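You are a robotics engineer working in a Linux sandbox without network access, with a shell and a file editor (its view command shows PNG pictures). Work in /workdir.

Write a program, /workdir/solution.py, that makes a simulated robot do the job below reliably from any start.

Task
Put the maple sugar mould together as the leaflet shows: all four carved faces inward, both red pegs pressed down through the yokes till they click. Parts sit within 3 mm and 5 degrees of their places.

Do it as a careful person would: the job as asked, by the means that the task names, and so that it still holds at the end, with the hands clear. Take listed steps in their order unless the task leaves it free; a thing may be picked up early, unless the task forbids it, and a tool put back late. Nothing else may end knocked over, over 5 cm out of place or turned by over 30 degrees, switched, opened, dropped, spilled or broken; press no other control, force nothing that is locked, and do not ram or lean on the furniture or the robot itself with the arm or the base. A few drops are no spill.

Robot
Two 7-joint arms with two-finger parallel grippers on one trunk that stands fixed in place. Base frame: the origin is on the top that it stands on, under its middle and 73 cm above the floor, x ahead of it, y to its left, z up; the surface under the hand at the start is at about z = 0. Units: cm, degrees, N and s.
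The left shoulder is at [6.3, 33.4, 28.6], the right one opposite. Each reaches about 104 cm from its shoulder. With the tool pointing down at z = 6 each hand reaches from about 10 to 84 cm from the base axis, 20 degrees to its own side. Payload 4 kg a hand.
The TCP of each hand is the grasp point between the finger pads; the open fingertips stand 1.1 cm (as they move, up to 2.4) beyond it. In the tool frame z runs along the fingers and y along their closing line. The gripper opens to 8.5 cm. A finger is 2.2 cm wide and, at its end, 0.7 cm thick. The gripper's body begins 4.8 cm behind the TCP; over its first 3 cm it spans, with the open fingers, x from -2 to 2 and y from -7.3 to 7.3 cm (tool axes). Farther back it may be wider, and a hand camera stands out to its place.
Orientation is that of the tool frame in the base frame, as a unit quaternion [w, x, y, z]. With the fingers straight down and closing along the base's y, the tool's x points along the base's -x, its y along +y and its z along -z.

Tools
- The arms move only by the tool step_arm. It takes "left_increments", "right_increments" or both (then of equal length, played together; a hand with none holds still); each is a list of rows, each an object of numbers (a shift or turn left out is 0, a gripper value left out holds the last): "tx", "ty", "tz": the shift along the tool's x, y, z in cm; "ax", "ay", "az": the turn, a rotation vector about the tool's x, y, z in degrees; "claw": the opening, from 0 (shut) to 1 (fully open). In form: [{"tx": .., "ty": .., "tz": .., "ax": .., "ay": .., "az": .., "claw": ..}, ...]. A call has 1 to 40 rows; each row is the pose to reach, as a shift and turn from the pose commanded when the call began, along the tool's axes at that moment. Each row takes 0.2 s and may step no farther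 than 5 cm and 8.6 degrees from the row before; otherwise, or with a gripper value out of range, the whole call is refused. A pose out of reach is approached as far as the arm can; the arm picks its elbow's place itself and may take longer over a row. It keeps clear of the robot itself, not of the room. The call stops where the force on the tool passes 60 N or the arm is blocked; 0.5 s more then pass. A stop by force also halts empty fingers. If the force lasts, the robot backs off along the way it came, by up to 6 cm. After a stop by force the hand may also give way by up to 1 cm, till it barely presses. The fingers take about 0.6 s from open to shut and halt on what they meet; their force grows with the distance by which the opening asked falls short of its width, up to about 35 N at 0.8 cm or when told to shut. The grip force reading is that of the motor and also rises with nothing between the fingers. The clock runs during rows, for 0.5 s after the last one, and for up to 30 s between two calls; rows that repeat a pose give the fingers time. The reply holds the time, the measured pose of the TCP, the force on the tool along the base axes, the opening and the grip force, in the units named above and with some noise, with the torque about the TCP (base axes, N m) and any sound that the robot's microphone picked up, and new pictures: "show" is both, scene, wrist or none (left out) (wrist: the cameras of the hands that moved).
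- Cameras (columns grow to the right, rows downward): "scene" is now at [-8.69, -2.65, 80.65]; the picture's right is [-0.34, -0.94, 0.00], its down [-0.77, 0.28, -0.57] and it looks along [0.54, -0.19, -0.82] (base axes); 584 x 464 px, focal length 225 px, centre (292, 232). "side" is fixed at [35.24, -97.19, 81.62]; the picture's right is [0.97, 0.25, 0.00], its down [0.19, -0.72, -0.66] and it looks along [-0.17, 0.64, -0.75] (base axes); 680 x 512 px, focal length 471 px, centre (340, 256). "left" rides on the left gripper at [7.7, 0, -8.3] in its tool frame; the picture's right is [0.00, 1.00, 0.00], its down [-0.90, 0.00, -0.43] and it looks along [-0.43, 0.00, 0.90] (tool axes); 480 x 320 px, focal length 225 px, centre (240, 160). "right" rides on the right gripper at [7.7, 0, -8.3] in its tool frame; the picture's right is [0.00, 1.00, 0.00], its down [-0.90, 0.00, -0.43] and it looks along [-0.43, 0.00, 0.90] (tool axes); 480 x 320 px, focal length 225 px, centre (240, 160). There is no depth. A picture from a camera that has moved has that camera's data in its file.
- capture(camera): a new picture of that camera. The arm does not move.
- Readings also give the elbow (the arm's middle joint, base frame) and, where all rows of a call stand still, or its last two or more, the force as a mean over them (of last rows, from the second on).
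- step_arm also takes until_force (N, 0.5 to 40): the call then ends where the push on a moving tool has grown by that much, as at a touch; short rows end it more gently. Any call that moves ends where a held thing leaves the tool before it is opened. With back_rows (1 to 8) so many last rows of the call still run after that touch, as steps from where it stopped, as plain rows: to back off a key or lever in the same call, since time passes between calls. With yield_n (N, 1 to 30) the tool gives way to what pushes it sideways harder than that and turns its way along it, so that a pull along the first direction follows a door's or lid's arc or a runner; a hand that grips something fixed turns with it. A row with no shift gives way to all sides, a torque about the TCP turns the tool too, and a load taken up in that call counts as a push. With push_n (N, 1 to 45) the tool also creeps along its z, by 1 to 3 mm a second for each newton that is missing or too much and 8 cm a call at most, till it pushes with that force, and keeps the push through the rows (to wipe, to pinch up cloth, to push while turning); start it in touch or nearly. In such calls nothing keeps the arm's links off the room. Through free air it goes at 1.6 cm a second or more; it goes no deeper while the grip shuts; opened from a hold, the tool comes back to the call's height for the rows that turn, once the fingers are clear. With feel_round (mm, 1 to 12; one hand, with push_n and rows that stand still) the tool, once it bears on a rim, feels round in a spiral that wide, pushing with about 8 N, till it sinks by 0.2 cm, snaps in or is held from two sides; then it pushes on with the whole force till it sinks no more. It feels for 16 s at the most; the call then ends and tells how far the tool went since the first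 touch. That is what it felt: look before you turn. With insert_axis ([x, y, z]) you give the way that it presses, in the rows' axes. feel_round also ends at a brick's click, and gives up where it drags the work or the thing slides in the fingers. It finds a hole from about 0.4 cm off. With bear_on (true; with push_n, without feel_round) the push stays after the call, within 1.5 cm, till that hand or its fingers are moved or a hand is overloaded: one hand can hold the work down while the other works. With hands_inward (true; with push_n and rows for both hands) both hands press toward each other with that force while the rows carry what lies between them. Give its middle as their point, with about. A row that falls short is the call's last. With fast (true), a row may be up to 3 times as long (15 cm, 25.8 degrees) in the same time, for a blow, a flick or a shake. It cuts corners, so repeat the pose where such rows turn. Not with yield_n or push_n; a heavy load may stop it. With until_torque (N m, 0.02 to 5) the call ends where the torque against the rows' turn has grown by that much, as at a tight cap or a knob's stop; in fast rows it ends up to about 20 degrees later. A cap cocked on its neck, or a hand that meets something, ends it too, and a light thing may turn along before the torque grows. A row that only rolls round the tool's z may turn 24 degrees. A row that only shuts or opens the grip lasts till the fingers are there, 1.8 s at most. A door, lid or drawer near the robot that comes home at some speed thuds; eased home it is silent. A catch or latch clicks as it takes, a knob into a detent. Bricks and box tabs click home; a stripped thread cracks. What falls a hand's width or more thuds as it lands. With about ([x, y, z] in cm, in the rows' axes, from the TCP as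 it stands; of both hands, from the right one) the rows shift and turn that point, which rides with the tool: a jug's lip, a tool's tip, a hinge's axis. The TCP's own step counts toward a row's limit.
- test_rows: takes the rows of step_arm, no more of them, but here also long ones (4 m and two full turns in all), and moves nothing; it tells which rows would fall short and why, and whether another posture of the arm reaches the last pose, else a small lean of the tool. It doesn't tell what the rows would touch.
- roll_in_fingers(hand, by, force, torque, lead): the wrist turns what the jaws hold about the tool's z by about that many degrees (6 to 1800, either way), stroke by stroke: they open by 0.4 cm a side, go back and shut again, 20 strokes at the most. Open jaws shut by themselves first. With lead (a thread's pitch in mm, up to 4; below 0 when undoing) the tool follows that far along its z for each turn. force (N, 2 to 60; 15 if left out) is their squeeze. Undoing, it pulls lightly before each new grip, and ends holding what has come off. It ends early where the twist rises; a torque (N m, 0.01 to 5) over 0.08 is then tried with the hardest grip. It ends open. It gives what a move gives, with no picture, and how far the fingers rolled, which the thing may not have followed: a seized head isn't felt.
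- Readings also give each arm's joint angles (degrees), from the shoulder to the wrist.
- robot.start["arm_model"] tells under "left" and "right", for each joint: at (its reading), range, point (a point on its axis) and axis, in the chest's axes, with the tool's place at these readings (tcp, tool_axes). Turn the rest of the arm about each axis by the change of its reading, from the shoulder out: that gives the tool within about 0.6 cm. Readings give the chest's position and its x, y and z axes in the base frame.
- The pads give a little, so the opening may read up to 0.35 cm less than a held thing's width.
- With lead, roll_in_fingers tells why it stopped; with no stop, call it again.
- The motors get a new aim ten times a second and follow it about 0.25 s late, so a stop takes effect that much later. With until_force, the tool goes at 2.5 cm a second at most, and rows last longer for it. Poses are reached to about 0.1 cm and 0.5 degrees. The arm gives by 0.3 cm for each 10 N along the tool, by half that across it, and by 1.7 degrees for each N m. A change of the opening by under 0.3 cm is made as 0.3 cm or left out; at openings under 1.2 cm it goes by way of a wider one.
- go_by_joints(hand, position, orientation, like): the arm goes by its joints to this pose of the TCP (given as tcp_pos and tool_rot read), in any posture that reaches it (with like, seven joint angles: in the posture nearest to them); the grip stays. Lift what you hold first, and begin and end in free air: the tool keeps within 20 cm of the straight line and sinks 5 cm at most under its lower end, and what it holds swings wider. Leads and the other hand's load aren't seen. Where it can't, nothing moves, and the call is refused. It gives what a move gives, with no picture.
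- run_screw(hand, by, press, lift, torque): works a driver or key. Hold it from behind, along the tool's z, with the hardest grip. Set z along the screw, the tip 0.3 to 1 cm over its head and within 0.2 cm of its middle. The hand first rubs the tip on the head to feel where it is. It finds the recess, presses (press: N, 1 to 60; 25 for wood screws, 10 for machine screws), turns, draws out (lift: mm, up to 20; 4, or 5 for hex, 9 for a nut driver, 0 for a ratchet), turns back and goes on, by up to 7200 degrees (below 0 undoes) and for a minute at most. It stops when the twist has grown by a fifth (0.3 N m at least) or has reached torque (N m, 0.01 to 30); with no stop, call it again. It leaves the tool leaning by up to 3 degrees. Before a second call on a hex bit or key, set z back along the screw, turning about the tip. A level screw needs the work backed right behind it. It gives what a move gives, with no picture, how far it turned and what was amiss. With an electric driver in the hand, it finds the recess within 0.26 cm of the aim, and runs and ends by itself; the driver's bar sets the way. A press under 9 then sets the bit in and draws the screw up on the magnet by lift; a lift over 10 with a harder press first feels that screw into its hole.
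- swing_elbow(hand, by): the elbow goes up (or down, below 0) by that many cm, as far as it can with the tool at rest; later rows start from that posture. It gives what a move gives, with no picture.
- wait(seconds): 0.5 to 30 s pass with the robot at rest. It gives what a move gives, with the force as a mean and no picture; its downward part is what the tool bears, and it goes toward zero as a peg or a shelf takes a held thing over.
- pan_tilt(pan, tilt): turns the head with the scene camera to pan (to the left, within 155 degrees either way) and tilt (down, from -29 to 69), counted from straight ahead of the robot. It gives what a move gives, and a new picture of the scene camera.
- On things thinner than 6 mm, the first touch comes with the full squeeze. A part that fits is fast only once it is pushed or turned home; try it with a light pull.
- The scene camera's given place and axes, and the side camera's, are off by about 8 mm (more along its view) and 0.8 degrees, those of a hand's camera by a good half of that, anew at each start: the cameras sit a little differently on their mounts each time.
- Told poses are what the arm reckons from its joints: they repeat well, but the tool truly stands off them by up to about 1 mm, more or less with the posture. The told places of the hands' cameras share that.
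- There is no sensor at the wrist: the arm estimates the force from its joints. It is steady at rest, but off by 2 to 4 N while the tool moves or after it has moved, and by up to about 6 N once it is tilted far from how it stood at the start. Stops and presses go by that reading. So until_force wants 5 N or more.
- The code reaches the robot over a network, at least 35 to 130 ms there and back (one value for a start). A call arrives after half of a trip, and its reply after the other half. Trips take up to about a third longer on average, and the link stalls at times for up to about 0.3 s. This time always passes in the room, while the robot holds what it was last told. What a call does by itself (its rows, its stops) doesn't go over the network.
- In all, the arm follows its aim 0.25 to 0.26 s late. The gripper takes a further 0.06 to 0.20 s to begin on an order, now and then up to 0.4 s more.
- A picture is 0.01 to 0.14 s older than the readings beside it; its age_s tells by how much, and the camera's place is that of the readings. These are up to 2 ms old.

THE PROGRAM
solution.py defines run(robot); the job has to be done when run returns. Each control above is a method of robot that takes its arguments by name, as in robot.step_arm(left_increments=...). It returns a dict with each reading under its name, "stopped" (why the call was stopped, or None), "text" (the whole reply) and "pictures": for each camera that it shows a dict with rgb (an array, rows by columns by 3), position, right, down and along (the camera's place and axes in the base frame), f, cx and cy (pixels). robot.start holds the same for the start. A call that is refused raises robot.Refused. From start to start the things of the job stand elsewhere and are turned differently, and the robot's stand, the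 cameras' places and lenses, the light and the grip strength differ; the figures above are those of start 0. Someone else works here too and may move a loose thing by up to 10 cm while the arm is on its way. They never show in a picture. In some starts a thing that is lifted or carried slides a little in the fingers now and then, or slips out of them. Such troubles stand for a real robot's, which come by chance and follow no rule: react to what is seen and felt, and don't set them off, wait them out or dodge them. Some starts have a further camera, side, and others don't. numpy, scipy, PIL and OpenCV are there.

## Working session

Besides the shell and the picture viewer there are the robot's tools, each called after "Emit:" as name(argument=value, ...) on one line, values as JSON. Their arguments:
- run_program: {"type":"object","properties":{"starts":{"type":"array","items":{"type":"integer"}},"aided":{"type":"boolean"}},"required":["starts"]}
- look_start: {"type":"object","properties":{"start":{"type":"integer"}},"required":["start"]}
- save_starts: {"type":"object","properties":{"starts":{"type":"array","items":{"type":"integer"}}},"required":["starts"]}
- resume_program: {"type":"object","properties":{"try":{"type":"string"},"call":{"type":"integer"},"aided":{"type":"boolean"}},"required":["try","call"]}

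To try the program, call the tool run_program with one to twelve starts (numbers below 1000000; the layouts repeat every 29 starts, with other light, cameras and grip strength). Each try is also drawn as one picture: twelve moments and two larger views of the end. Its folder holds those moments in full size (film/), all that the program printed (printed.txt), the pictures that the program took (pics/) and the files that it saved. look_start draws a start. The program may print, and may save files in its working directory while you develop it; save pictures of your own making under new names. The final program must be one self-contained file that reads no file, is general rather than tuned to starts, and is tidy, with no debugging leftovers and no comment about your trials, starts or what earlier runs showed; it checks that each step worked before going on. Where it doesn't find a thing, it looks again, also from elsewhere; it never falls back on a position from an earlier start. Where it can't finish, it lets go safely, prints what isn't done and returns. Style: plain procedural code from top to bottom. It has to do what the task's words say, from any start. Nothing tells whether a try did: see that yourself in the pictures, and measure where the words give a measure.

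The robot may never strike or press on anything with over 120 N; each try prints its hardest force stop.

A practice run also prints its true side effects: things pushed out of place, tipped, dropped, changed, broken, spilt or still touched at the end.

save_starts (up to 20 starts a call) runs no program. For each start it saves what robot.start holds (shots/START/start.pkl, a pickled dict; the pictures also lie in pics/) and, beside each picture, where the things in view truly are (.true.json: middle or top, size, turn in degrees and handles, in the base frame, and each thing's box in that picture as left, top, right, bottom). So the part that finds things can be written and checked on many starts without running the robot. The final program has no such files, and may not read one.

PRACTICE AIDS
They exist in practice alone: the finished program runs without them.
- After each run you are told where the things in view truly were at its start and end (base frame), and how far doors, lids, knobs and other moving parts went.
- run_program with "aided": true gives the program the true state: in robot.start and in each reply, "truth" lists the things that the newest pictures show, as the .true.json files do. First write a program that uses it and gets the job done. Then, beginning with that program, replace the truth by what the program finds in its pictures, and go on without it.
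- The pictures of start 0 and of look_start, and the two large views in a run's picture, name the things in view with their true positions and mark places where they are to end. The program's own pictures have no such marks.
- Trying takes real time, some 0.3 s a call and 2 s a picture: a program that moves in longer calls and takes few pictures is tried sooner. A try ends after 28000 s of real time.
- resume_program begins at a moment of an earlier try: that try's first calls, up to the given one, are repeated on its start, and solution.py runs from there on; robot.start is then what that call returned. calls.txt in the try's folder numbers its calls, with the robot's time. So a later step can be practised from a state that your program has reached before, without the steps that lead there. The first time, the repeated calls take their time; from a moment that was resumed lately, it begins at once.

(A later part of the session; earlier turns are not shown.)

```bash
cd /workdir && cat src/4_vision.py
```

```text
# ---------------------------------------------------------------- pictures

def camera_pose(picture):
    frame = pose(picture["position"])
    frame[:3, :3] = Rotation.from_matrix(np.c_[picture["right"], picture["down"], picture["along"]]).as_matrix()
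    return frame


def eye(view):
    """The pose of a view's camera, with the corrections that the fits have found."""
    return view["told"] @ view["jitter"] @ STATE["askew"][view["hand"]]


def view_tool(view):
    return view["told"] @ view["jitter"] @ inverse(STATE["mount"][view["hand"]])


def project(view, points):
    """The pixels and the depths of points."""
    local = apply(inverse(eye(view)), points)
    depth = local[..., 2]
    return local[..., :2] / np.maximum(depth, 0.5)[..., None] * view["f"] + view["centre"], depth


def read_at(image, pixels):
    height, length = image.shape[:2]
    return image[np.clip(np.rint(pixels[..., 1]), 0, height - 1).astype(int),
                 np.clip(np.rint(pixels[..., 0]), 0, length - 1).astype(int)]


def robot_cover(view):
    """For each pixel, the depth from which the robot or the picture's border hides things."""
    height, length = view["image"].shape[:2]
    balls = []
    for hand in HANDS:
        tools, places, _ = forward(hand, joints(hand))
        balls += [np.r_[centre, 6.0] for centre in arm_balls(places)[0, :-2 if hand == view["hand"] else None]]
        if hand != view["hand"]:
            own = hand_balls(width(hand))
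            balls += list(np.c_[apply(tools[0], own[:, :3]), own[:, 3] + 0.5])
    for frame, half, radius in fixed_robot():
        spread = grid(*(np.linspace(-reach, reach, int(reach / 1.5) + 1) for reach in half))
        balls += [np.r_[centre, radius + 0.5] for centre in apply(frame, spread)]
    balls = np.array(balls)
    centres = apply(inverse(eye(view)), balls[:, :3])
    rays = (grid(np.arange(1.5, height, 4), np.arange(1.5, length, 4))[:, ::-1] - view["centre"]) / view["f"]
    rays = unit(np.c_[rays, np.ones(len(rays))])
    far = rays @ centres.T
    hits = (far > 0) & ((centres ** 2).sum(axis=1) - far ** 2 < balls[:, 3] ** 2)
    cover = np.where(hits, far * rays[:, 2:], 999).min(axis=1).astype(np.float32).reshape(-1, length // 4)
    cover = cv2.resize(cover, (length, height), interpolation=cv2.INTER_NEAREST)
    half, tip = view["opening"] / 2, fingertip(view["opening"])
    knuckle = np.interp(view["opening"], (0, 3.4, 8.5), (4.8, 5.6, 6.1))
    pad = np.r_[grid((-1.1, 1.1), (half, half + 0.8), [tip]), grid((-1.1, 1.1), (half, half + 1.5), (tip - 0.6, tip - 4))]
    link = np.r_[grid((-1.4, 1.4), (half + 0.4, half + 2.6), [tip - 4]), grid((-2, 2), (0, knuckle + 2), [-6.5])]
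    for part in (pad, link):
        for mirror in (1, -1):
            pixels = project(view, apply(view_tool(view), part * [1, mirror, 1]))[0]
            cv2.fillConvexPoly(cover, cv2.convexHull(np.rint(pixels).astype(np.int32)), 0)
    cover[[0, -1]], cover[:, [0, -1]] = 0, 0
    return cv2.erode(cover, np.ones((9, 9)))


def edge_field(image):
    """The edges' strength and direction at each pixel, as a complex number of twice the gradient's angle."""
    slope = cv2.Sobel(image, -1, 1, 0, scale=0.125) + 1j * cv2.Sobel(image, -1, 0, 1, scale=0.125)
    doubled = (slope ** 2).sum(axis=2)
    strongest = cv2.dilate(np.abs(doubled).astype(np.float32), np.ones((3, 3)))
    doubled = doubled / (strongest + 30)
    return np.dstack([doubled.real, doubled.imag]).astype(np.float32)


def colours_of(view):
    """How surely each pixel shows something more colourful than the grey table, and how surely something red."""
    smooth = cv2.GaussianBlur(view["image"], (0, 0), 0.8)
    hue = np.log(smooth + 8)
    hue -= hue.mean(axis=2, keepdims=True)
    pixels, depth = project(view, grid(np.arange(0, 45, 0.7), np.arange(-60, 45, 0.7), [0]))
    table = read_at(hue, pixels[read_at(view["cover"], pixels) > depth])
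    table = table[np.argsort(np.linalg.norm(table, axis=1))[:len(table) * 2 // 3]]
    grey = np.median(table, axis=0) if len(table) else 0
    tint = (np.linalg.norm(hue - grey, axis=2) - 0.04) / 0.07
    red = np.minimum(*(((smooth / np.exp(grey)) @ mix - 8) / 16 for mix in ([1, -3, 2], [1, -1, 0])))
    return np.clip(tint, 0, 1), np.clip(red, 0, 1)


def make_view(hand, picture):
    image = cv2.GaussianBlur(picture["rgb"].astype(np.float32), (0, 0), 0.5)
    view = {"hand": hand, "told": camera_pose(picture), "jitter": np.eye(4), "image": image, "f": picture["f"],
            "centre": np.array([picture["cx"], picture["cy"]]) - 0.5, "opening": width(hand)}
    view["cover"] = robot_cover(view)
    view["tint"], view["red"] = colours_of(view)
    return view


def look(hand):
    return make_view(hand, call("capture", camera=hand)["pictures"][hand])


def pose_in(view, thing):
    """Where a thing was when a picture was taken."""
    if not thing["hand"]:
        return thing["pose"]
    return (view_tool(view) if thing["hand"] == view["hand"] else tool_pose(thing["hand"])) @ thing["held"]


def is_in_sight(view, points, things):
    """Tells which points neither the robot nor any of these things hides."""
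    pixels, depth = project(view, points)
    seen = (depth > 2) & (read_at(view["cover"], pixels) > depth)
    origin = eye(view)[:3, 3]
    for thing in things:
        if not seen.any():
            break
        form, back = SHAPES[thing["kind"]], inverse(pose_in(view, thing))
        local, start = apply(back, points), apply(back, origin)
        miss = np.linalg.norm(np.cross([0, 0, form["size"][2] / 2] - start, unit(local - start)), axis=1)
        near = seen & (miss < np.linalg.norm(form["size"]) / 2)
        seen[near] = ~is_hidden(local[near], start, form["solids"])
    return seen


def outline(view, kind, frame):
    """A shape's edge points, with the flanks of its round parts as this view has them."""
    form = SHAPES[kind]
    if not form["cones"]:
        return form["edges"]
    start, flanks = apply(inverse(frame), eye(view)[:3, 3]), []
    for low, high, low_radius, high_radius in form["cones"]:
        radius = low_radius + (high_radius - low_radius) * (start[2] - low) / (high - low)
        if radius < 0.95 * np.hypot(*start[:2]):
            for angle in np.arctan2(start[1], start[0]) + np.arccos(radius / np.hypot(*start[:2])) * np.array([1, -1]):
                out = np.array([np.cos(angle), np.sin(angle), 0])
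                flanks.append((out * low_radius + [0, 0, low], out * high_radius + [0, 0, high]))
    if not flanks:
        return form["edges"]
    points, ways, numbers = along_edges(flanks, form["size"][0] / 10)
    return [np.concatenate(pair) for pair in zip(form["edges"], (points, ways, -1 - numbers))]


def edge_normals(view, points, ways):
    """The pixels of edge points, and the edges' normals in the picture."""
    pixels = project(view, points)[0]
    across = unit(project(view, points + 0.01 * ways)[0] - pixels)[..., ::-1] * [-1, 1]
    return pixels, across


def clear_edges(view, thing):
    """A thing's edge points that the view shows with no other edge close beside them."""
    frame = pose_in(view, thing)
    points, ways, numbers = outline(view, thing["kind"], frame)
    others = [other for other in STATE["things"] if other is not thing and other["kind"] != "pitcher"]
    seen = is_in_sight(view, apply(frame, points), [thing] + others)
    points, ways, numbers = points[seen], ways[seen], numbers[seen]
    pixels, across = edge_normals(view, apply(frame, points), ways @ frame[:3, :3].T)
    first, second = cKDTree(pixels).query_pairs(5, output_type="ndarray").T
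    apart = np.abs(((pixels[first] - pixels[second]) * across[first]).sum(axis=1))
    crowded = (np.abs((across[first] * across[second]).sum(axis=1)) > 0.95) & (apart > 0.3) & (apart < 2.5)
    trust = np.ones(len(points))
    trust[np.r_[first[crowded], second[crowded]]] = 0.1
    return points, ways, trust


def measure_edges(view, pixels, across, reach):
    """How far the picture's edges lie from the expected ones, in pixels, and how distinct they are."""
    steps = np.arange(-reach - 1, reach + 1.01, 0.5)
    spots = pixels[:, None] + steps[:, None] * across[:, None]
    along = (across[:, ::-1] * [-1, 1])[:, None]
    profile = sum(cv2.remap(view["image"], (spots + shift * along).astype(np.float32), None, cv2.INTER_CUBIC)
                  for shift in (-1, 0, 1)) / 3
    slope = np.linalg.norm(profile[:, 2:] - profile[:, :-2], axis=2)
    peaks = (slope[:, 1:-1] >= slope[:, 2:]) & (slope[:, 1:-1] >= slope[:, :-2])
    merit = peaks * np.minimum(slope[:, 1:-1], 40) * np.exp(-(steps[2:-2] / reach) ** 2)
    best, rows = merit.argmax(axis=1), np.arange(len(pixels))
    before, peak, after = (slope[rows, best + k] for k in range(3))
    offset = steps[best + 2] + np.clip(0.25 * (before - after) / np.minimum(before - 2 * peak + after, -1e-6), -0.5, 0.5)
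    return offset, (merit.max(axis=1) > 0) * np.clip((peak - 5) / 20, 0, 1)


# ---------------------------------------------------------------- fitting shapes to pictures

STANDING, ANYHOW = (2, 2, 0.005, 0.02, 0.02, 15), (0.7, 0.7, 0.7, 7, 7, 7)
JITTER = np.array([0.04, 0.04, 0.04, 0.05, 0.05, 0.05])
ASKEW = np.array([0.3, 0.3, 0.7, 0.4, 0.4, 0.4])


def fit(views, movers, reaches=(4, 3, 2, 1.5, 1.5), calibrate=False):
    """Moves things, and the cameras a little, till their edges lie on those of the pictures.

    movers holds pairs of a thing and how far it may be off in shift and turn: along the base's axes for a thing
    that stands, along the tool's for a held one. Each thing gets its "match", the share of its edges that were met,
    and the "count" of edge points in sight.
    """
    keys = ["held" if thing["hand"] else "pose" for thing, _ in movers]
    starts = [thing[key] for (thing, _), key in zip(movers, keys)]
    pivots = [np.eye(4) if key == "held" else pose(start[:3, 3]) for start, key in zip(starts, keys)]
    spread = np.concatenate([np.tile(ASKEW * (1 if calibrate else 1e-4), 2), np.tile(JITTER, len(views))]
                            + [sigma for _, sigma in movers])
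    values = np.concatenate([twist(STATE["askew"][hand]) for hand in HANDS] + [twist(view["jitter"]) for view in views]
                            + [np.zeros(6 * len(movers))])
    expected = np.r_[values[:12] * (not calibrate), np.zeros(len(values) - 12)]
    first_mover = 2 + len(views)
    for index, reach in enumerate(reaches):
        if index % 3 == 0:
            edges = [[clear_edges(view, thing) for thing, _ in movers] for view in views]
        matrix, pull = np.diag(spread ** -2.0), (expected - values) / spread ** 2
        tally = np.zeros((len(movers), 2))
        for (v, view), (m, (thing, _)) in itertools.product(enumerate(views), enumerate(movers)):
            points, ways, trust = edges[v][m]
            if len(points) < 8:
                continue
            frame, camera = pose_in(view, thing), eye(view)
            points = apply(frame, points)
            pixels, across = edge_normals(view, points, ways @ frame[:3, :3].T)
            offset, strength = measure_edges(view, pixels, across, reach)
            weight = trust * strength / (1 + (4 * offset / reach) ** 2)
            tally[m] += (trust * np.minimum(2 * strength, 1))[np.abs(offset) < 0.8].sum(), trust.sum()
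            local = apply(inverse(camera), points)
            slope = np.c_[across, -(across * local[:, :2]).sum(axis=1) / local[:, 2]] * view["f"] / local[:, 2:]
            by_camera = -np.c_[slope, np.radians(np.cross(local, slope))]
            pivot = inverse(camera) @ frame @ inverse(thing[keys[m]]) @ pivots[m]
            slope = slope @ pivot[:3, :3]
            by_thing = np.c_[slope, np.radians(np.cross(apply(inverse(pivot), local), slope))]
            jacobian = np.c_[by_camera, by_camera * (thing["hand"] != view["hand"]), by_thing]
            slots = (6 * np.array([HANDS.index(view["hand"]), 2 + v, first_mover + m])[:, None] + np.arange(6)).ravel()
            matrix[np.ix_(slots, slots)] += jacobian.T @ (jacobian * weight[:, None])
            pull[slots] += jacobian.T @ (weight * offset)
        values = values + np.linalg.solve(matrix, pull)
        changes = [pose(row[:3], row[3:]) for row in values.reshape(-1, 6)]
        if calibrate:
            STATE["askew"] = dict(zip(HANDS, changes))
        for view, change in zip(views, changes[2:]):
            view["jitter"] = change
        for m, (thing, _) in enumerate(movers):
            thing[keys[m]] = pivots[m] @ changes[first_mover + m] @ inverse(pivots[m]) @ starts[m]
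            thing["match"], thing["count"] = tally[m, 0] / (tally[m, 1] + 5), tally[m, 1]


# ---------------------------------------------------------------- finding things

CELL = 0.25
TABLE, BACK_ROW = (-10, 64, -80, 68), (26, 72, -72, 80)


def plane_evidence(views, height, area):
    """Edges and colour on a level plane, as the mean of the views that show each spot of an area."""
    x, y = np.meshgrid(np.arange(*area[:2], CELL), np.arange(*area[2:], CELL))
    spots = np.dstack([x, y, np.full(x.shape, height)]).astype(np.float32)
    total, count = np.zeros(spots.shape, np.float32), np.full(x.shape + (1,), 0.3 + len(views) / 20, np.float32)
    for view in views:
        pixels, depth = project(view, spots)
        seen = (read_at(view["cover"], pixels) > np.maximum(depth, 0))[..., None]
        smooth = cv2.GaussianBlur(view["image"], (0, 0), 0.4 * CELL * view["f"] / max(eye(view)[2, 3] - height, 8))
        flat = cv2.remap(smooth, pixels.astype(np.float32), None, cv2.INTER_LINEAR)
        total += seen * np.dstack([edge_field(flat), read_at(view["tint"], pixels)])
        count += seen
    return total / count


def resting(kind, turn):
    """A shape turned over and set on the table, its middle above the origin."""
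    frame = pose(turn=turn) @ pose((0, 0, -SHAPES[kind]["size"][2] / 2))
    return raised(frame, -apply(frame, SHAPES[kind]["skin"])[:, 2].min())


def likely_poses(views, kind, area, rest, blur=0.2):
    """Poses of a resting shape at which its level edges meet those of the views, the best first."""
    form = SHAPES[kind]
    points, ways, _ = form["edges"]
    hidden = sum(is_hidden(points, apply(inverse(rest), 15 * way + [0, 0, 45]), form["solids"]) for way in around(6))
    points, ways = apply(rest, points), ways @ rest[:3, :3].T
    level = (np.abs(ways[:, 2]) < 0.1) & (hidden <= (3 if kind == "leaflet" else 1))
    points, ways = points[level], ways[level]
    reach = np.hypot(points[:, 0], points[:, 1]).max()
    yaws = np.arange(0, 360, np.degrees((0.2 + blur) / min(reach, 12)))
    if np.allclose(rest, np.eye(4)):
        yaws = [0] if form["cones"] else yaws[yaws > 180] if kind != "leaflet" else yaws[np.abs(yaws - 270) < 25]
    heights = np.round(points[:, 2] * 2.5)
    layers = [heights == height for height in np.unique(heights) if (heights == height).mean() > 0.1]
    planes = [cv2.GaussianBlur(plane_evidence(views, points[layer, 2].mean(), area), (0, 0), blur / CELL)
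              for layer in layers]
    length, breadth = planes[0].shape[:2]
    size = [fft.next_fast_len(side + int(reach / CELL)) for side in (length, breadth)]
    spectra = [fft.fft2(plane[..., 0] + 1j * plane[..., 1], size) for plane in planes]
    best, best_yaw = -1.0, 0.0
    for yaw in yaws:
        turn, product = pose(turn=(0, 0, yaw)), 0
        for layer, spectrum in zip(layers, spectra):
            cells, template = np.rint(apply(turn, points[layer]) / CELL).astype(int), np.zeros(size, np.complex64)
            np.add.at(template, (cells[:, 1], cells[:, 0]), -(apply(turn, ways[layer]) @ [1, 1j, 0]) ** 2)
            product = product + spectrum * fft.fft2(template).conj()
        score = fft.ifft2(product).real[:length, :breadth] / len(points)
        best, best_yaw = np.maximum(best, score), np.where(score > best, yaw, best_yaw)
    if kind not in ("pitcher", "leaflet"):
        best += planes[-1][..., 2] * 0.03 / (0.1 + blur)
    rows, columns = np.nonzero(best >= cv2.dilate(best, np.ones((5, 5))))
    order = np.argsort(-best[rows, columns])[:200]
    return [pose((area[0] + CELL * column, area[2] + CELL * row, 0), (0, 0, best_yaw[row, column])) @ rest
            for row, column in zip(rows[order], columns[order])]


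def new_thing(kind, frame):
    """A thing stands at its pose, or is held by a hand; once it sits in the mould, it has a place."""
    return {"kind": kind, "pose": frame, "hand": None, "held": None, "match": 0.0, "count": 0, "place": None,
            "faced": kind not in CARVED, "clicked": False}


def is_taken(kind, frame, things):
    """Tells whether a shape at this pose would stand in one of these things."""
    skin = apply(frame, SHAPES[kind]["skin"])
    return any(is_inside(apply(inverse(thing["pose"]), skin), SHAPES[thing["kind"]]["solids"], -0.15).mean() > 0.1
               for thing in things if not thing["hand"])


def best_of(things, wanted):
    """The best fits that leave room for each other."""
    found = []
    for thing in sorted(things, key=lambda thing: -thing["match"] * thing["count"] / (thing["count"] + 60)):
        if not is_taken(thing["kind"], thing["pose"], found):
            found.append(thing)
    return found[:wanted]


def fitted(views, kind, frame, loose, reaches=(4, 3, 2, 1.5, 1.5)):
    """A new thing, fitted from a guess of its pose; a side is tried both ways round."""
    things = [new_thing(kind, frame @ pose(turn=(0, 0, yaw))) for yaw in (0, 180)[:1 + (kind == "side")]]
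    for thing in things:
        fit([dict(view) for view in views], [(thing, loose)], reaches)
    return max(things, key=lambda thing: thing["match"])


def search(views, kind, area=TABLE, turn=(0, 0, 0), wanted=1, loose=STANDING):
    """Fits for further things of a kind that rest in an area, the best first; the poor ones too."""
    tried = []
    for frame in likely_poses(views, kind, area, resting(kind, turn)):
        good = [thing for thing in tried if thing["match"] > 0.65]
        if len(good) >= wanted or len(tried) >= wanted + 4:
            break
        if not is_taken(kind, frame, STATE["things"] + good):
            tried.append(fitted(views, kind, frame, loose))
    return best_of(tried, wanted)


def area_round(frame, reach):
    return frame[0, 3] - reach, frame[0, 3] + reach, frame[1, 3] - reach, frame[1, 3] + reach


def nearest_twin(frame, wanted):
    """Of a pose and the same turned end for end, the one that lies more like the wanted one."""
    return frame @ pose(turn=(0, 0, 180 * (frame[:3, 0] @ wanted[:3, 0] < 0)))


def calibrate(views):
    """Finds the base in each picture by itself, and from that how the cameras sit on their mounts."""
    for frame in likely_poses(views, "base", TABLE, np.eye(4), 0.6)[:3]:
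        base, useful = new_thing("base", frame), []
        for view in views:
            if len(clear_edges(view, base)[0]) > 200:
                own, = search([view], "base", area_round(frame, 15), loose=(2, 2, 1, 0.5, 0.5, 15))
                change = frame @ inverse(nearest_twin(own["pose"], frame))
                if own["match"] > 0.6 and gap(frame, nearest_twin(own["pose"], frame))[0] < 3.5:
                    useful.append(dict(view, jitter=inverse(view["told"]) @ change @ view["told"]))
        if len(useful) >= 2:
            fit(useful, [(base, STANDING)], (3, 3, 3, 2, 2, 1.5), calibrate=True)
            if base["match"] > 0.6:
                return base
            STATE["askew"] = {hand: np.eye(4) for hand in HANDS}
    return None


def red_heads(views):
    """Points at which many views show something small and red, the surest first."""
    spots = np.moveaxis(np.mgrid[TABLE[0]:TABLE[1]:0.6, TABLE[2]:TABLE[3]:0.6, 1:14:0.6], 0, 3).astype(np.float32)
    total, count = 0, 1.5
    for view in views:
        pixels, depth = project(view, spots)
        seen = read_at(view["cover"], pixels) > np.maximum(depth, 0)
        total, count = total + seen * read_at(view["red"], pixels), count + seen
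    share = ndimage.gaussian_filter(total / count, 0.8)
    score = share - 3 * ndimage.uniform_filter(share, (11, 11, 1))
    heads = []
    for cell in np.argwhere((score > 0.08) & (score == ndimage.maximum_filter(score, 5))):
        near = tuple(slice(max(0, index - 2), index + 3) for index in cell)
        middle = np.average(spots[near].reshape(-1, 3), axis=0, weights=share[near].ravel() ** 4)
        heads.append((score[tuple(cell)], middle))
    return [middle for _, middle in sorted(heads, key=lambda head: -head[0])]


def peg_pose(head, way):
    """The pose of a peg whose shaft points that way from the middle of its head; its y is level."""
    yaw, lean = np.degrees([np.arctan2(-way[1], -way[0]), np.arccos(np.clip(-way[2], -1, 1))])
    return pose(head, (0, 0, yaw)) @ pose(turn=(0, lean, 0)) @ pose((0, 0, -HEAD))


def fallen_peg(views, head):
    """The peg that has this head, going by where a thin stripe leads away from it."""
    ways = np.concatenate([around(72) * np.cos(rise) + [0, 0, np.sin(rise)] for rise in np.radians(range(-85, 90, 5))])
    ways = ways[head[2] + HEAD * ways[:, 2] > -0.3]
    points, ways = head + ways[:, None] * np.arange(2, 8.1, 1.0)[:, None], ways[:, None]
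    score = 0
    for view in views:
        beside = 0.7 * unit(np.cross(ways, points - eye(view)[:3, 3]))
        middle, left, right = (read_at(view["image"], project(view, points + k * beside)[0]) for k in (0, 1, -1))
        stripe = np.sqrt(np.clip(((middle - left) * (middle - right)).sum(axis=2), 0, 1600))
        pixels, depth = project(view, points)
        score = score + (stripe * read_at(view["tint"], pixels) * (read_at(view["cover"], pixels) > depth)).sum(axis=1)
    peg, = best_of([fitted(views, "peg", peg_pose(head, way), ANYHOW) for way in ways[np.argsort(-score)[:4], 0]], 1)
    peg["pose"] = peg_pose(apply(peg["pose"], (0, 0, HEAD)), -peg["pose"][:3, 2])
    return peg


CARVED = {"side": ([(-2.55, 3.4), (0, 3.4), (2.55, 3.4)], [(-3.8, 3.6), (-1.28, 3.6), (1.28, 3.6), (3.8, 3.6)]),
          "end": ([(-1, 4.1), (0, 3), (1, 4.1)], [(-2.5, 4.1), (-2, 2.2), (2, 2.2), (2.5, 4.1)])}


def carving_votes(views, thing):
    """How much darker the carving's spots are than the wood beside them, on the thing's -y face and on its +y face."""
    dark, plain = CARVED[thing["kind"]]
    votes = []
    for sign in (-1, 1):
        face = np.insert(dark + plain, 1, sign * SHAPES[thing["kind"]]["size"][1] / 2, axis=1)
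        total, weights = 0.0, 0.02
        for view in views:
            points = apply(pose_in(view, thing), face)
            facing = sign * pose_in(view, thing)[:3, 1] @ unit(eye(view)[:3, 3] - points[1])
            if facing > 0.15 and is_in_sight(view, points, STATE["things"]).all():
                red = np.log(read_at(view["image"], project(view, points)[0])[:, 0] + 5)
                total, weights = total + facing ** 2 * (red[3:].mean() - red[:3].mean()), weights + facing ** 2
        votes.append(total / weights)
    return votes
```

```bash
cd /workdir && cat src/5_look.py
```

```text
# ---------------------------------------------------------------- looking round

SURVEY = [(36, 10, 0, 15), (16, 10, 20, 0), (26, 20, 90, 0), (30, 10, 180, -5), (34, 48, 180, -5), (22, 8, -90, -5),
          (26, 50, -90, -12), (34, 42, -15, 12)]
HIGH = 35
LOOSE = {"side": 2, "block": 1, "end": 2, "yoke": 2}
BYSTANDERS = {"tumbler": 3, "pitcher": 1, "leaflet": 1}
# The turns that bring a part from upright to how it may lie after a fall.
FALLEN = {"side": [(90, 0, 0), (180, 0, 0)], "end": [(90, 0, 0), (0, 90, 0)],
          "yoke": [(90, 0, 0), (180, 0, 0), (0, 90, 0)], "block": []}
NUDGED, SEATED = (0.3, 0.3, 0.005, 0.02, 0.02, 2), (0.05, 0.05, 0.01, 0.1, 0.1, 0.25)


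def of_kind(*kinds):
    return [thing for thing in STATE["things"] if thing["kind"] in kinds]


def loose_ones(*kinds):
    return [thing for thing in of_kind(*kinds) if thing["place"] is None and not thing["hand"]]


def placed_parts():
    return [thing for thing in STATE["things"] if thing["place"] is not None]


def held_parts():
    return [thing for thing in STATE["things"] if thing["hand"]]


def forget(things):
    STATE["things"] = [thing for thing in STATE["things"] if not any(thing is other for other in things)]


def base_pose():
    return of_kind("base")[0]["pose"]


def free_places(kind):
    return [place for place in PLACES[kind] if not any(part["place"] is place for part in placed_parts())]


def high_pose(hand, x, y, yaw, tilt):
    """A pose high above the table, given for the left hand and mirrored for the right one."""
    mirror = 1 if hand == "left" else -1
    return pointing_down((x, mirror * y, HIGH), mirror * yaw, tilt)


def park(hand):
    return np.abs(joints(hand) - STATE["park"][hand]).max() < 3 or travel(hand, STATE["park"][hand])


def get_ready(robot):
    STATE.update(robot=robot, reading=robot.start, things=[], askew={hand: np.eye(4) for hand in HANDS},
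                 mount={}, park={}, doubted=[], shunned=[], spot=None)
    read_arm_models(robot.start)
    for hand in HANDS:
        STATE["mount"][hand] = inverse(tool_pose(hand)) @ camera_pose(robot.start["pictures"][hand])
        postures = postures_for(hand, high_pose(hand, 30, 50, -15, 0))
        STATE["park"][hand] = postures[strain(hand, postures).argmin()]
        move(hand, raised(tool_pose(hand), max(0, HIGH - tool_pose(hand)[2, 3])))
    STATE["bounds"] = {hand: robot_obstacles(hand, parked=True) + surroundings()[1:] for hand in HANDS}


def survey():
    """Pictures of the whole table from both hands."""
    views = []
    for hand in HANDS:
        park(other_hand(hand))
        mounts = []
        for place in SURVEY:
            if go_to(hand, high_pose(hand, *place)):
                if width(hand) < FULL_OPENING - 1 and not any(part["hand"] == hand for part in held_parts()):
                    set_opening(hand, FULL_OPENING)
                views.append(look(hand))
                mounts.append(twist(inverse(tool_pose(hand)) @ views[-1]["told"]))
        if mounts and not STATE["things"]:
            STATE["mount"][hand] = pose(*np.mean(mounts, axis=0).reshape(2, 3))
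    return views


def look_at(hand, point, yaw, distance, slant):
    """A list with one picture of a point from that far off, looking about toward yaw; empty if there is no way."""
    options = []
    for turn, lean in itertools.product((0, -30, 30), (0, -15, 15)):
        tool = pointing_down((0, 0, 0), yaw + turn, slant + lean - 25)
        camera = tool @ STATE["mount"][hand]
        tool[:3, 3] = point - distance * camera[:3, 2] - camera[:3, 3]
        postures = ranked_postures(hand, tool, 3.0)[:1]
        options += [(strain(hand, postures)[0] + abs(lean) + 0.2 * abs(turn)
                     + 0.1 * np.abs(posture - joints(hand)).sum(), posture) for posture in postures]
    for _, posture in sorted(options, key=lambda option: option[0])[:3]:
        if park(other_hand(hand)) and travel(hand, posture):
            return [look(hand)]
    return []


def look_round(point, distance=31, hands=HANDS):
    """Close pictures of a point from all round."""
    start = 40 * len(STATE["shunned"])
    return [view for k, hand in enumerate(hands) for yaw in (0, 120, 240)
            for view in look_at(hand, point, start + yaw + 60 * k, distance, 30)]


def hands_near(point):
    """Both hands, the nearer one first."""
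    return HANDS if point[1] > 0 else HANDS[::-1]


def find_carving(thing, views=()):
    """Turns a part's pose end for end if need be, so that its carved face looks along its -y."""
    views, face = list(views), thing["pose"][:3, 1]
    middle = apply(thing["pose"], (0, 0, 3.5))
    votes = carving_votes(views, thing)
    if abs(face[2]) > 0.6:
        votes = votes if max(votes) > 0.3 else [face[2], -face[2]]
    else:
        for distance, sign in itertools.product((36, 46), (1, -1)):
            if max(votes) > 0.45 and min(votes) < 0.2:
                break
            yaw, hands = np.degrees(np.arctan2(sign * face[1], sign * face[0])), hands_near(middle)
            close = look_at(hands[0], middle, yaw, distance, 40) or look_at(hands[1], middle, yaw, distance, 40)
            fit(close, [(thing, NUDGED)])
            views += close
            votes = carving_votes(views, thing)
        thing["faced"] = abs(votes[1] - votes[0]) > 0.15
    note("carving", thing["kind"], np.array(votes), len(views))
    if votes[1] > votes[0]:
        thing["pose"] = thing["pose"] @ pose(turn=(0, 0, 180))


def fit_mould(views):
    """Fits the base, and the parts that sit in it, to pictures."""
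    base, = of_kind("base")
    for spread, reaches in ((None, (5, 4, 3, 2, 1.5)), (SEATED, (3, 2, 1.5))):
        for part in placed_parts():
            part["pose"] = base["pose"] @ part["place"] @ pose((0, 0, 0.45 * (part["kind"] == "peg" and not part["clicked"])))
        fit(views, [(base, NUDGED)] + [(part, spread) for part in placed_parts() if spread], reaches)


def is_seated(kind, frame, place, slack=0.25):
    """Tells whether a part at this pose sits at a place of the mould."""
    seat = base_pose() @ place
    if kind == "peg":
        x, y, z = apply(inverse(seat) @ frame, (0, 0, HEAD))
        return np.hypot(x, y) < 0.5 and z < HEAD + 1.3
    distance, angle = gap(seat, nearest_twin(frame, seat))
    return distance < slack and angle < 10 * slack


def refind_mould(views):
    """Follows the base if it was moved, and drops the parts that no longer sit in it."""
    base, = of_kind("base")
    fit_mould(views)
    if base["match"] < 0.6:
        known = STATE["things"]
        STATE["things"] = held_parts()
        found = search(views, "base", area_round(base["pose"], 25), wanted=2)
        STATE["things"] = known
        fits = [(base["match"], base["pose"])]
        for other in found:
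            base["pose"] = nearest_twin(other["pose"], fits[0][1])
            fit_mould(views)
            fits.append((base["match"], base["pose"]))
        base["pose"] = max(fits, key=lambda entry: entry[0])[1]
        fit_mould(views)
    for part in placed_parts():
        if part["kind"] != "peg":
            fit(views, [(part, ANYHOW)])
            note("seated?", part["kind"], twist(inverse(base["pose"] @ part["place"]) @ part["pose"]), part["match"], part["count"])
            if part["count"] > 60 and not (part["match"] > 0.45 and is_seated(part["kind"], part["pose"], part["place"])):
                part["place"] = None


def refind_loose(views, kind):
    """Finds the loose things of a kind afresh: where they were, upright, fallen over, or fallen into the mould."""
    guesses = loose_ones(kind)
    forget(guesses)
    wanted = LOOSE[kind] - len(of_kind(kind))

    def is_enough():
        return sum(thing["match"] > 0.7 for thing in best_of(guesses, wanted)) >= wanted

    if not is_enough():
        guesses += search(views, kind, wanted=wanted)
    if not is_enough() and STATE["spot"] is not None:
        for turn in FALLEN[kind]:
            guesses += search(views, kind, turn=turn, wanted=wanted)
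        for place in free_places(kind) if kind in PLACES else []:
            guesses.append(fitted(views, kind, base_pose() @ place, ANYHOW))
    note("found", kind, [(round(t["match"], 2), int(t["count"]), twist(t["pose"]).round(1).tolist()) for t in best_of(guesses, wanted + 1)])
    STATE["things"] += [thing for thing in best_of(guesses, wanted) if thing["match"] > 0.5]


def refind_pegs(views):
    """Finds the pegs by their red heads: in the mould, in their block, or fallen."""
    clicked = [peg["place"] for peg in of_kind("peg") if peg["clicked"]]
    forget([peg for peg in of_kind("peg") if not peg["hand"]])
    holes = [base_pose() @ place for place in PLACES["peg"]]
    holes += [block["pose"] @ pose((x, 0, 0.6)) for block in of_kind("block") for x in (-2.5, 2.5)]
    bystanders = thing_obstacles(of_kind("base", *LOOSE))
    for head in red_heads(views):
        if len(of_kind("peg")) < 2 and distance_to(bystanders, head) > 0.5:
            hole = min(holes, key=lambda hole: np.linalg.norm(hole[:2, 3] - head[:2]))
            if np.linalg.norm(hole[:2, 3] - head[:2]) < 0.7 and head[2] > 8:
                rise = head[2] - hole[2, 3] - HEAD
                peg = new_thing("peg", raised(hole, rise if rise > 0.7 else 0))
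            else:
                peg = fallen_peg(views, head)
                if peg["match"] < 0.35:
                    continue
            note("found peg", head, twist(peg["pose"]), peg["match"])
            STATE["things"].append(peg)
    for peg in of_kind("peg"):
        peg["clicked"] = any(is_seated("peg", peg["pose"], place) for place in clicked) and not peg["hand"]


def take_stock(views):
    """Brings all that is known into line with these pictures."""
    first = STATE["spot"] is None
    refind_mould(views)
    for thing in loose_ones(*LOOSE, *BYSTANDERS):
        fit([dict(view) for view in views], [(thing, STANDING)])
    forget([thing for thing in loose_ones(*LOOSE, "tumbler") if thing["match"] < 0.4])
    for kind in LOOSE:
        refind_loose(views, kind)
        fit(views, [(thing, NUDGED) for thing in loose_ones("base", *LOOSE)], calibrate=first)
    for kind, count in BYSTANDERS.items():
        if len(of_kind(kind)) < count:
            STATE["things"] += search(views, kind, BACK_ROW, wanted=count - len(of_kind(kind)))
    refind_pegs(views)
    for kind in PLACES:
        for part, place in itertools.product(loose_ones(kind), free_places(kind)):
            if is_seated(kind, part["pose"], place):
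                part.update(place=place, faced=True)


def find_everything():
    """Looks over the table, then closely at the base and at the spot of the last trouble; tells whether there is a base."""
    views = survey()
    if not of_kind("base"):
        base = calibrate(views)
        if base is None:
            return False
        STATE["things"].append(base)
    take_stock(views)
    views += look_round(base_pose()[:3, 3])
    if STATE["spot"] is not None and np.linalg.norm(STATE["spot"] - base_pose()[:3, 3]) > 12:
        views += look_round(STATE["spot"], hands=hands_near(STATE["spot"])[:1])
    take_stock(views)
    for thing in loose_ones(*CARVED):
        find_carving(thing, views)
    return True


def is_as_known(things, least):
    """Tells whether the last fit met these things, as far as it saw them. No pose is doubted twice."""
    for thing in things:
        if thing["count"] > 60 and thing["match"] < least \
                and all(gap(thing["pose"], frame)[0] > 0.5 for frame in STATE["doubted"]):
            note("DOUBT", thing["kind"], thing["match"], thing["count"])
            STATE["doubted"].append(thing["pose"])
            return False
    return True
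```

```bash
cd /workdir && cat src/6_plan.py
```

```text
# ---------------------------------------------------------------- planning a move

# Where the pads may take each part: a point, the part's axis along which the fingers close, and a cost.
HOLDS = {"side": [((0, 0, 4.6), 1, 0), ((2.6, 0, 4.6), 1, 25), ((-2.6, 0, 4.6), 1, 25),
                  ((0, 0.7, 3.3), 2, 0), ((0, -0.7, 3.3), 2, 0)],
         "end": [((0, 0, 5.7), 1, 0), ((0, 0, 4), 1, 20), ((0, 0.75, 3.6), 0, 0), ((0, -0.75, 3.6), 0, 0)],
         "yoke": [((4.3, 0, 2.8), 1, 0), ((-4.3, 0, 2.8), 1, 0), ((5.45, 0, 1.5), 1, 10), ((-5.45, 0, 1.5), 1, 10),
                  ((0, 0, 1.5), 1, 0), ((0, 0.45, 1.5), 2, 0), ((0, -0.45, 1.5), 2, 0)],
         "peg": [((0, 0, HEAD), 1, 0), ((0.45, 0, HEAD), 1, 10), ((-0.45, 0, HEAD), 1, 10)]}
# The turns from upright in which a part may be set down to be taken anew.
STAGED = {"side": [(0, 0, 0), (0, 90, 0), (0, -90, 0)], "end": [(0, 0, 0), (0, 90, 0), (0, -90, 0)],
          "yoke": [(0, 0, 0), (0, 90, 0)], "peg": [(0, 85.5, 0)]}
CARRY = 12.5
PEG_LET_GO = 0.6


def all_grips(kind):
    """Ways to hold a part: a hand, the tool's pose in the part's frame, the part's width there, and a cost."""
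    found = []
    for (point, axis, cost), angle, flip in itertools.product(HOLDS[kind], range(-180, 180, 15), (0, 180)):
        thickness = SHAPES[kind]["size"][axis]
        across = pose(turn=((0, 0, 90), (0, 0, 0), (90, 0, 0))[axis])
        tool = pose(point) @ across @ pose(turn=(0, angle, 0)) @ pointing_down((0, 0, fingertip(thickness) - 0.7), flip)
        if tool_clearance(tool, hand_balls(thickness + 1), SHAPES[kind]["bulk"])[0] > 0.3:
            found += [{"hand": hand, "tool": tool, "width": thickness, "cost": cost, "stops": []} for hand in HANDS]
    return found


def twins(kind, frame):
    """The poses in which a part looks the same."""
    count = {"yoke": 2, "peg": 12}.get(kind, 1)
    return [frame @ pose(turn=(0, 0, 360 * k / count)) for k in range(count)]


def lean_cost(tool):
    """A hand should point down, and its fingers have to close about level."""
    lean = np.degrees(np.arccos(np.clip(-tool[2, 2], -1, 1)))
    return 0.7 * lean + 8 * (lean > 5) + 100 * abs(tool[2, 1]) if lean < 66 and abs(tool[2, 1]) < 0.45 else np.inf


def lowest(kind, frame):
    return apply(frame, SHAPES[kind]["skin"])[:, 2].min()


def access(hand, tool, balls, near, rise, margin):
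    """What it costs to come straight down to a tool pose, and the posture to come down from."""
    far = STATE["bounds"][hand]
    line = [raised(tool, rise * share) for share in np.linspace(0, 1, 9) ** 2]
    room = tool_clearance(line, balls, near).min()
    if room < margin or tool_clearance(line, balls, far).min() < 0.5:
        return np.inf, None
    postures, costs = postures_for(hand, tool), 0
    for stop in (line[0], line[5], line[7], line[8]):
        if not len(postures):
            return np.inf, None
        postures, fine = follow(hand, postures, stop, 5)
        fine &= within_range(hand, postures) & (arm_clearance(hand, postures, balls, near + far) > 1)
        postures, costs = postures[fine], np.maximum(costs, strain(hand, postures))[fine]
    if not len(postures):
        return np.inf, None
    failures = sum(hand == other and np.less(gap(tool, failed), (1, 5)).all() for other, failed in STATE["shunned"])
    return costs.min() + 40 * max(0, margin + 0.7 - room) + 40 * failures ** 2, postures[costs.argmin()]


def reachable(thing, grips, frames, in_mould=False, most=999):
    """The grips that can hold a thing at one of these poses, the cheapest first.

    Each gets one more stop: the thing's pose there, the posture above it, and how far above that is.
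    """
    near, table = thing_obstacles([thing]), surroundings()[:1]
    rise = max(6.5, CARRY - lowest(thing["kind"], frames[0]))
    play, margin = (0.7, 0.03) if in_mould else (1.6, 0.3)
    leans = [[lean_cost(frame @ grip["tool"]) for frame in frames] for grip in grips]
    found = []
    for grip, costs in sorted(zip(grips, leans), key=lambda pair: pair[0]["cost"] + min(pair[1])):
        best = np.inf, None
        for frame, lean in zip(frames, costs):
            tool = frame @ grip["tool"]
            if lean + 10 < best[0] and tool_clearance(tool, hand_balls(grip["width"]), table)[0] > 0.1:
                cost, posture = access(grip["hand"], tool, hand_balls(grip["width"] + play), near, rise, margin)
                if lean + cost < best[0]:
                    best = lean + cost, (frame, posture, rise)
        if best[1]:
            found.append(dict(grip, cost=grip["cost"] + best[0], stops=grip["stops"] + [best[1]]))
        if len(found) >= most:
            break
    return sorted(found, key=lambda grip: grip["cost"])


def goals(kind, place):
    """The poses at which a part is let go in a place of the mould."""
    return twins(kind, raised(base_pose() @ place, PEG_LET_GO * (kind == "peg")))


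def free_poses(thing, rest):
    """Poses of a resting part on bare spots of the table, the roomiest and most central first."""
    spots = grid((20, 26, 32, 38), range(-48, 49, 6), [0])
    obstacles = thing_obstacles([thing]) + fixed_robot()
    room = distance_to(obstacles, spots + [0, 0, 1])
    chosen = []
    for spot in spots[np.argsort(0.1 * np.linalg.norm(spots - [30, 0, 0], axis=1) - np.minimum(room, 13))]:
        if len(chosen) < 10 and all(np.linalg.norm(spot - other) > 9 for other in chosen):
            chosen.append(spot)
    frames = [pose(spot, (0, 0, yaw)) @ rest for spot in chosen for yaw in range(0, 360, 30)]
    return [frame for frame in frames if distance_to(obstacles, apply(frame, SHAPES[thing["kind"]]["skin"])).min() > 2.5]


def move_by_stage(thing, takes, places):
    """A move to a free spot from which the part can be taken to the mould, or at least stands better."""
    kind = thing["kind"]
    gives = [grip for place in places for grip in reachable(thing, all_grips(kind), goals(kind, place), True)]
    makeshift = None
    for turn in STAGED[kind]:
        options = []
        for frame in free_poses(thing, resting(kind, turn)):
            for first in reachable(thing, takes, twins(kind, frame), most=2)[:1]:
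                if thing["pose"][2, 2] < 0.9 and (not makeshift or first["cost"] < makeshift["cost"] - 20):
                    makeshift = first
                options += [(first["cost"] + second["cost"], first)
                            for second in reachable(thing, gives, twins(kind, frame), most=2)[:1]]
            if len(options) >= 12:
                break
        if options:
            return min(options, key=lambda option: option[0])[1]
    return makeshift


def plan_move(kind):
    """The next move for a part of this kind: the part, the grip with its stops, and the place or None for a free spot."""
    parts, places = held_parts() or loose_ones(kind), free_places(kind)
    takes = [[{"hand": part["hand"], "tool": inverse(part["held"]), "width": part["width"], "cost": 0, "stops": []}]
             if part["hand"] else reachable(part, all_grips(kind), twins(kind, part["pose"])) for part in parts]
    direct = {(i, j): grip for i, j in itertools.product(range(len(parts)), range(len(places))) if parts[i]["kind"] == kind
              for grip in reachable(parts[i], takes[i], goals(kind, places[j]), True, 8)[:1]}
    if direct:
        i, j = min(direct, key=lambda pair: 1.1 * direct[pair]["cost"]
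                   + direct.get((1 - pair[0], 1 - pair[1]), {"cost": 400})["cost"])
        return parts[i], direct[i, j], places[j]
    for part, grips in zip(parts, takes):
        grip = move_by_stage(part, grips, free_places(part["kind"]))
        if grip:
            return part, grip, None
    return None
```

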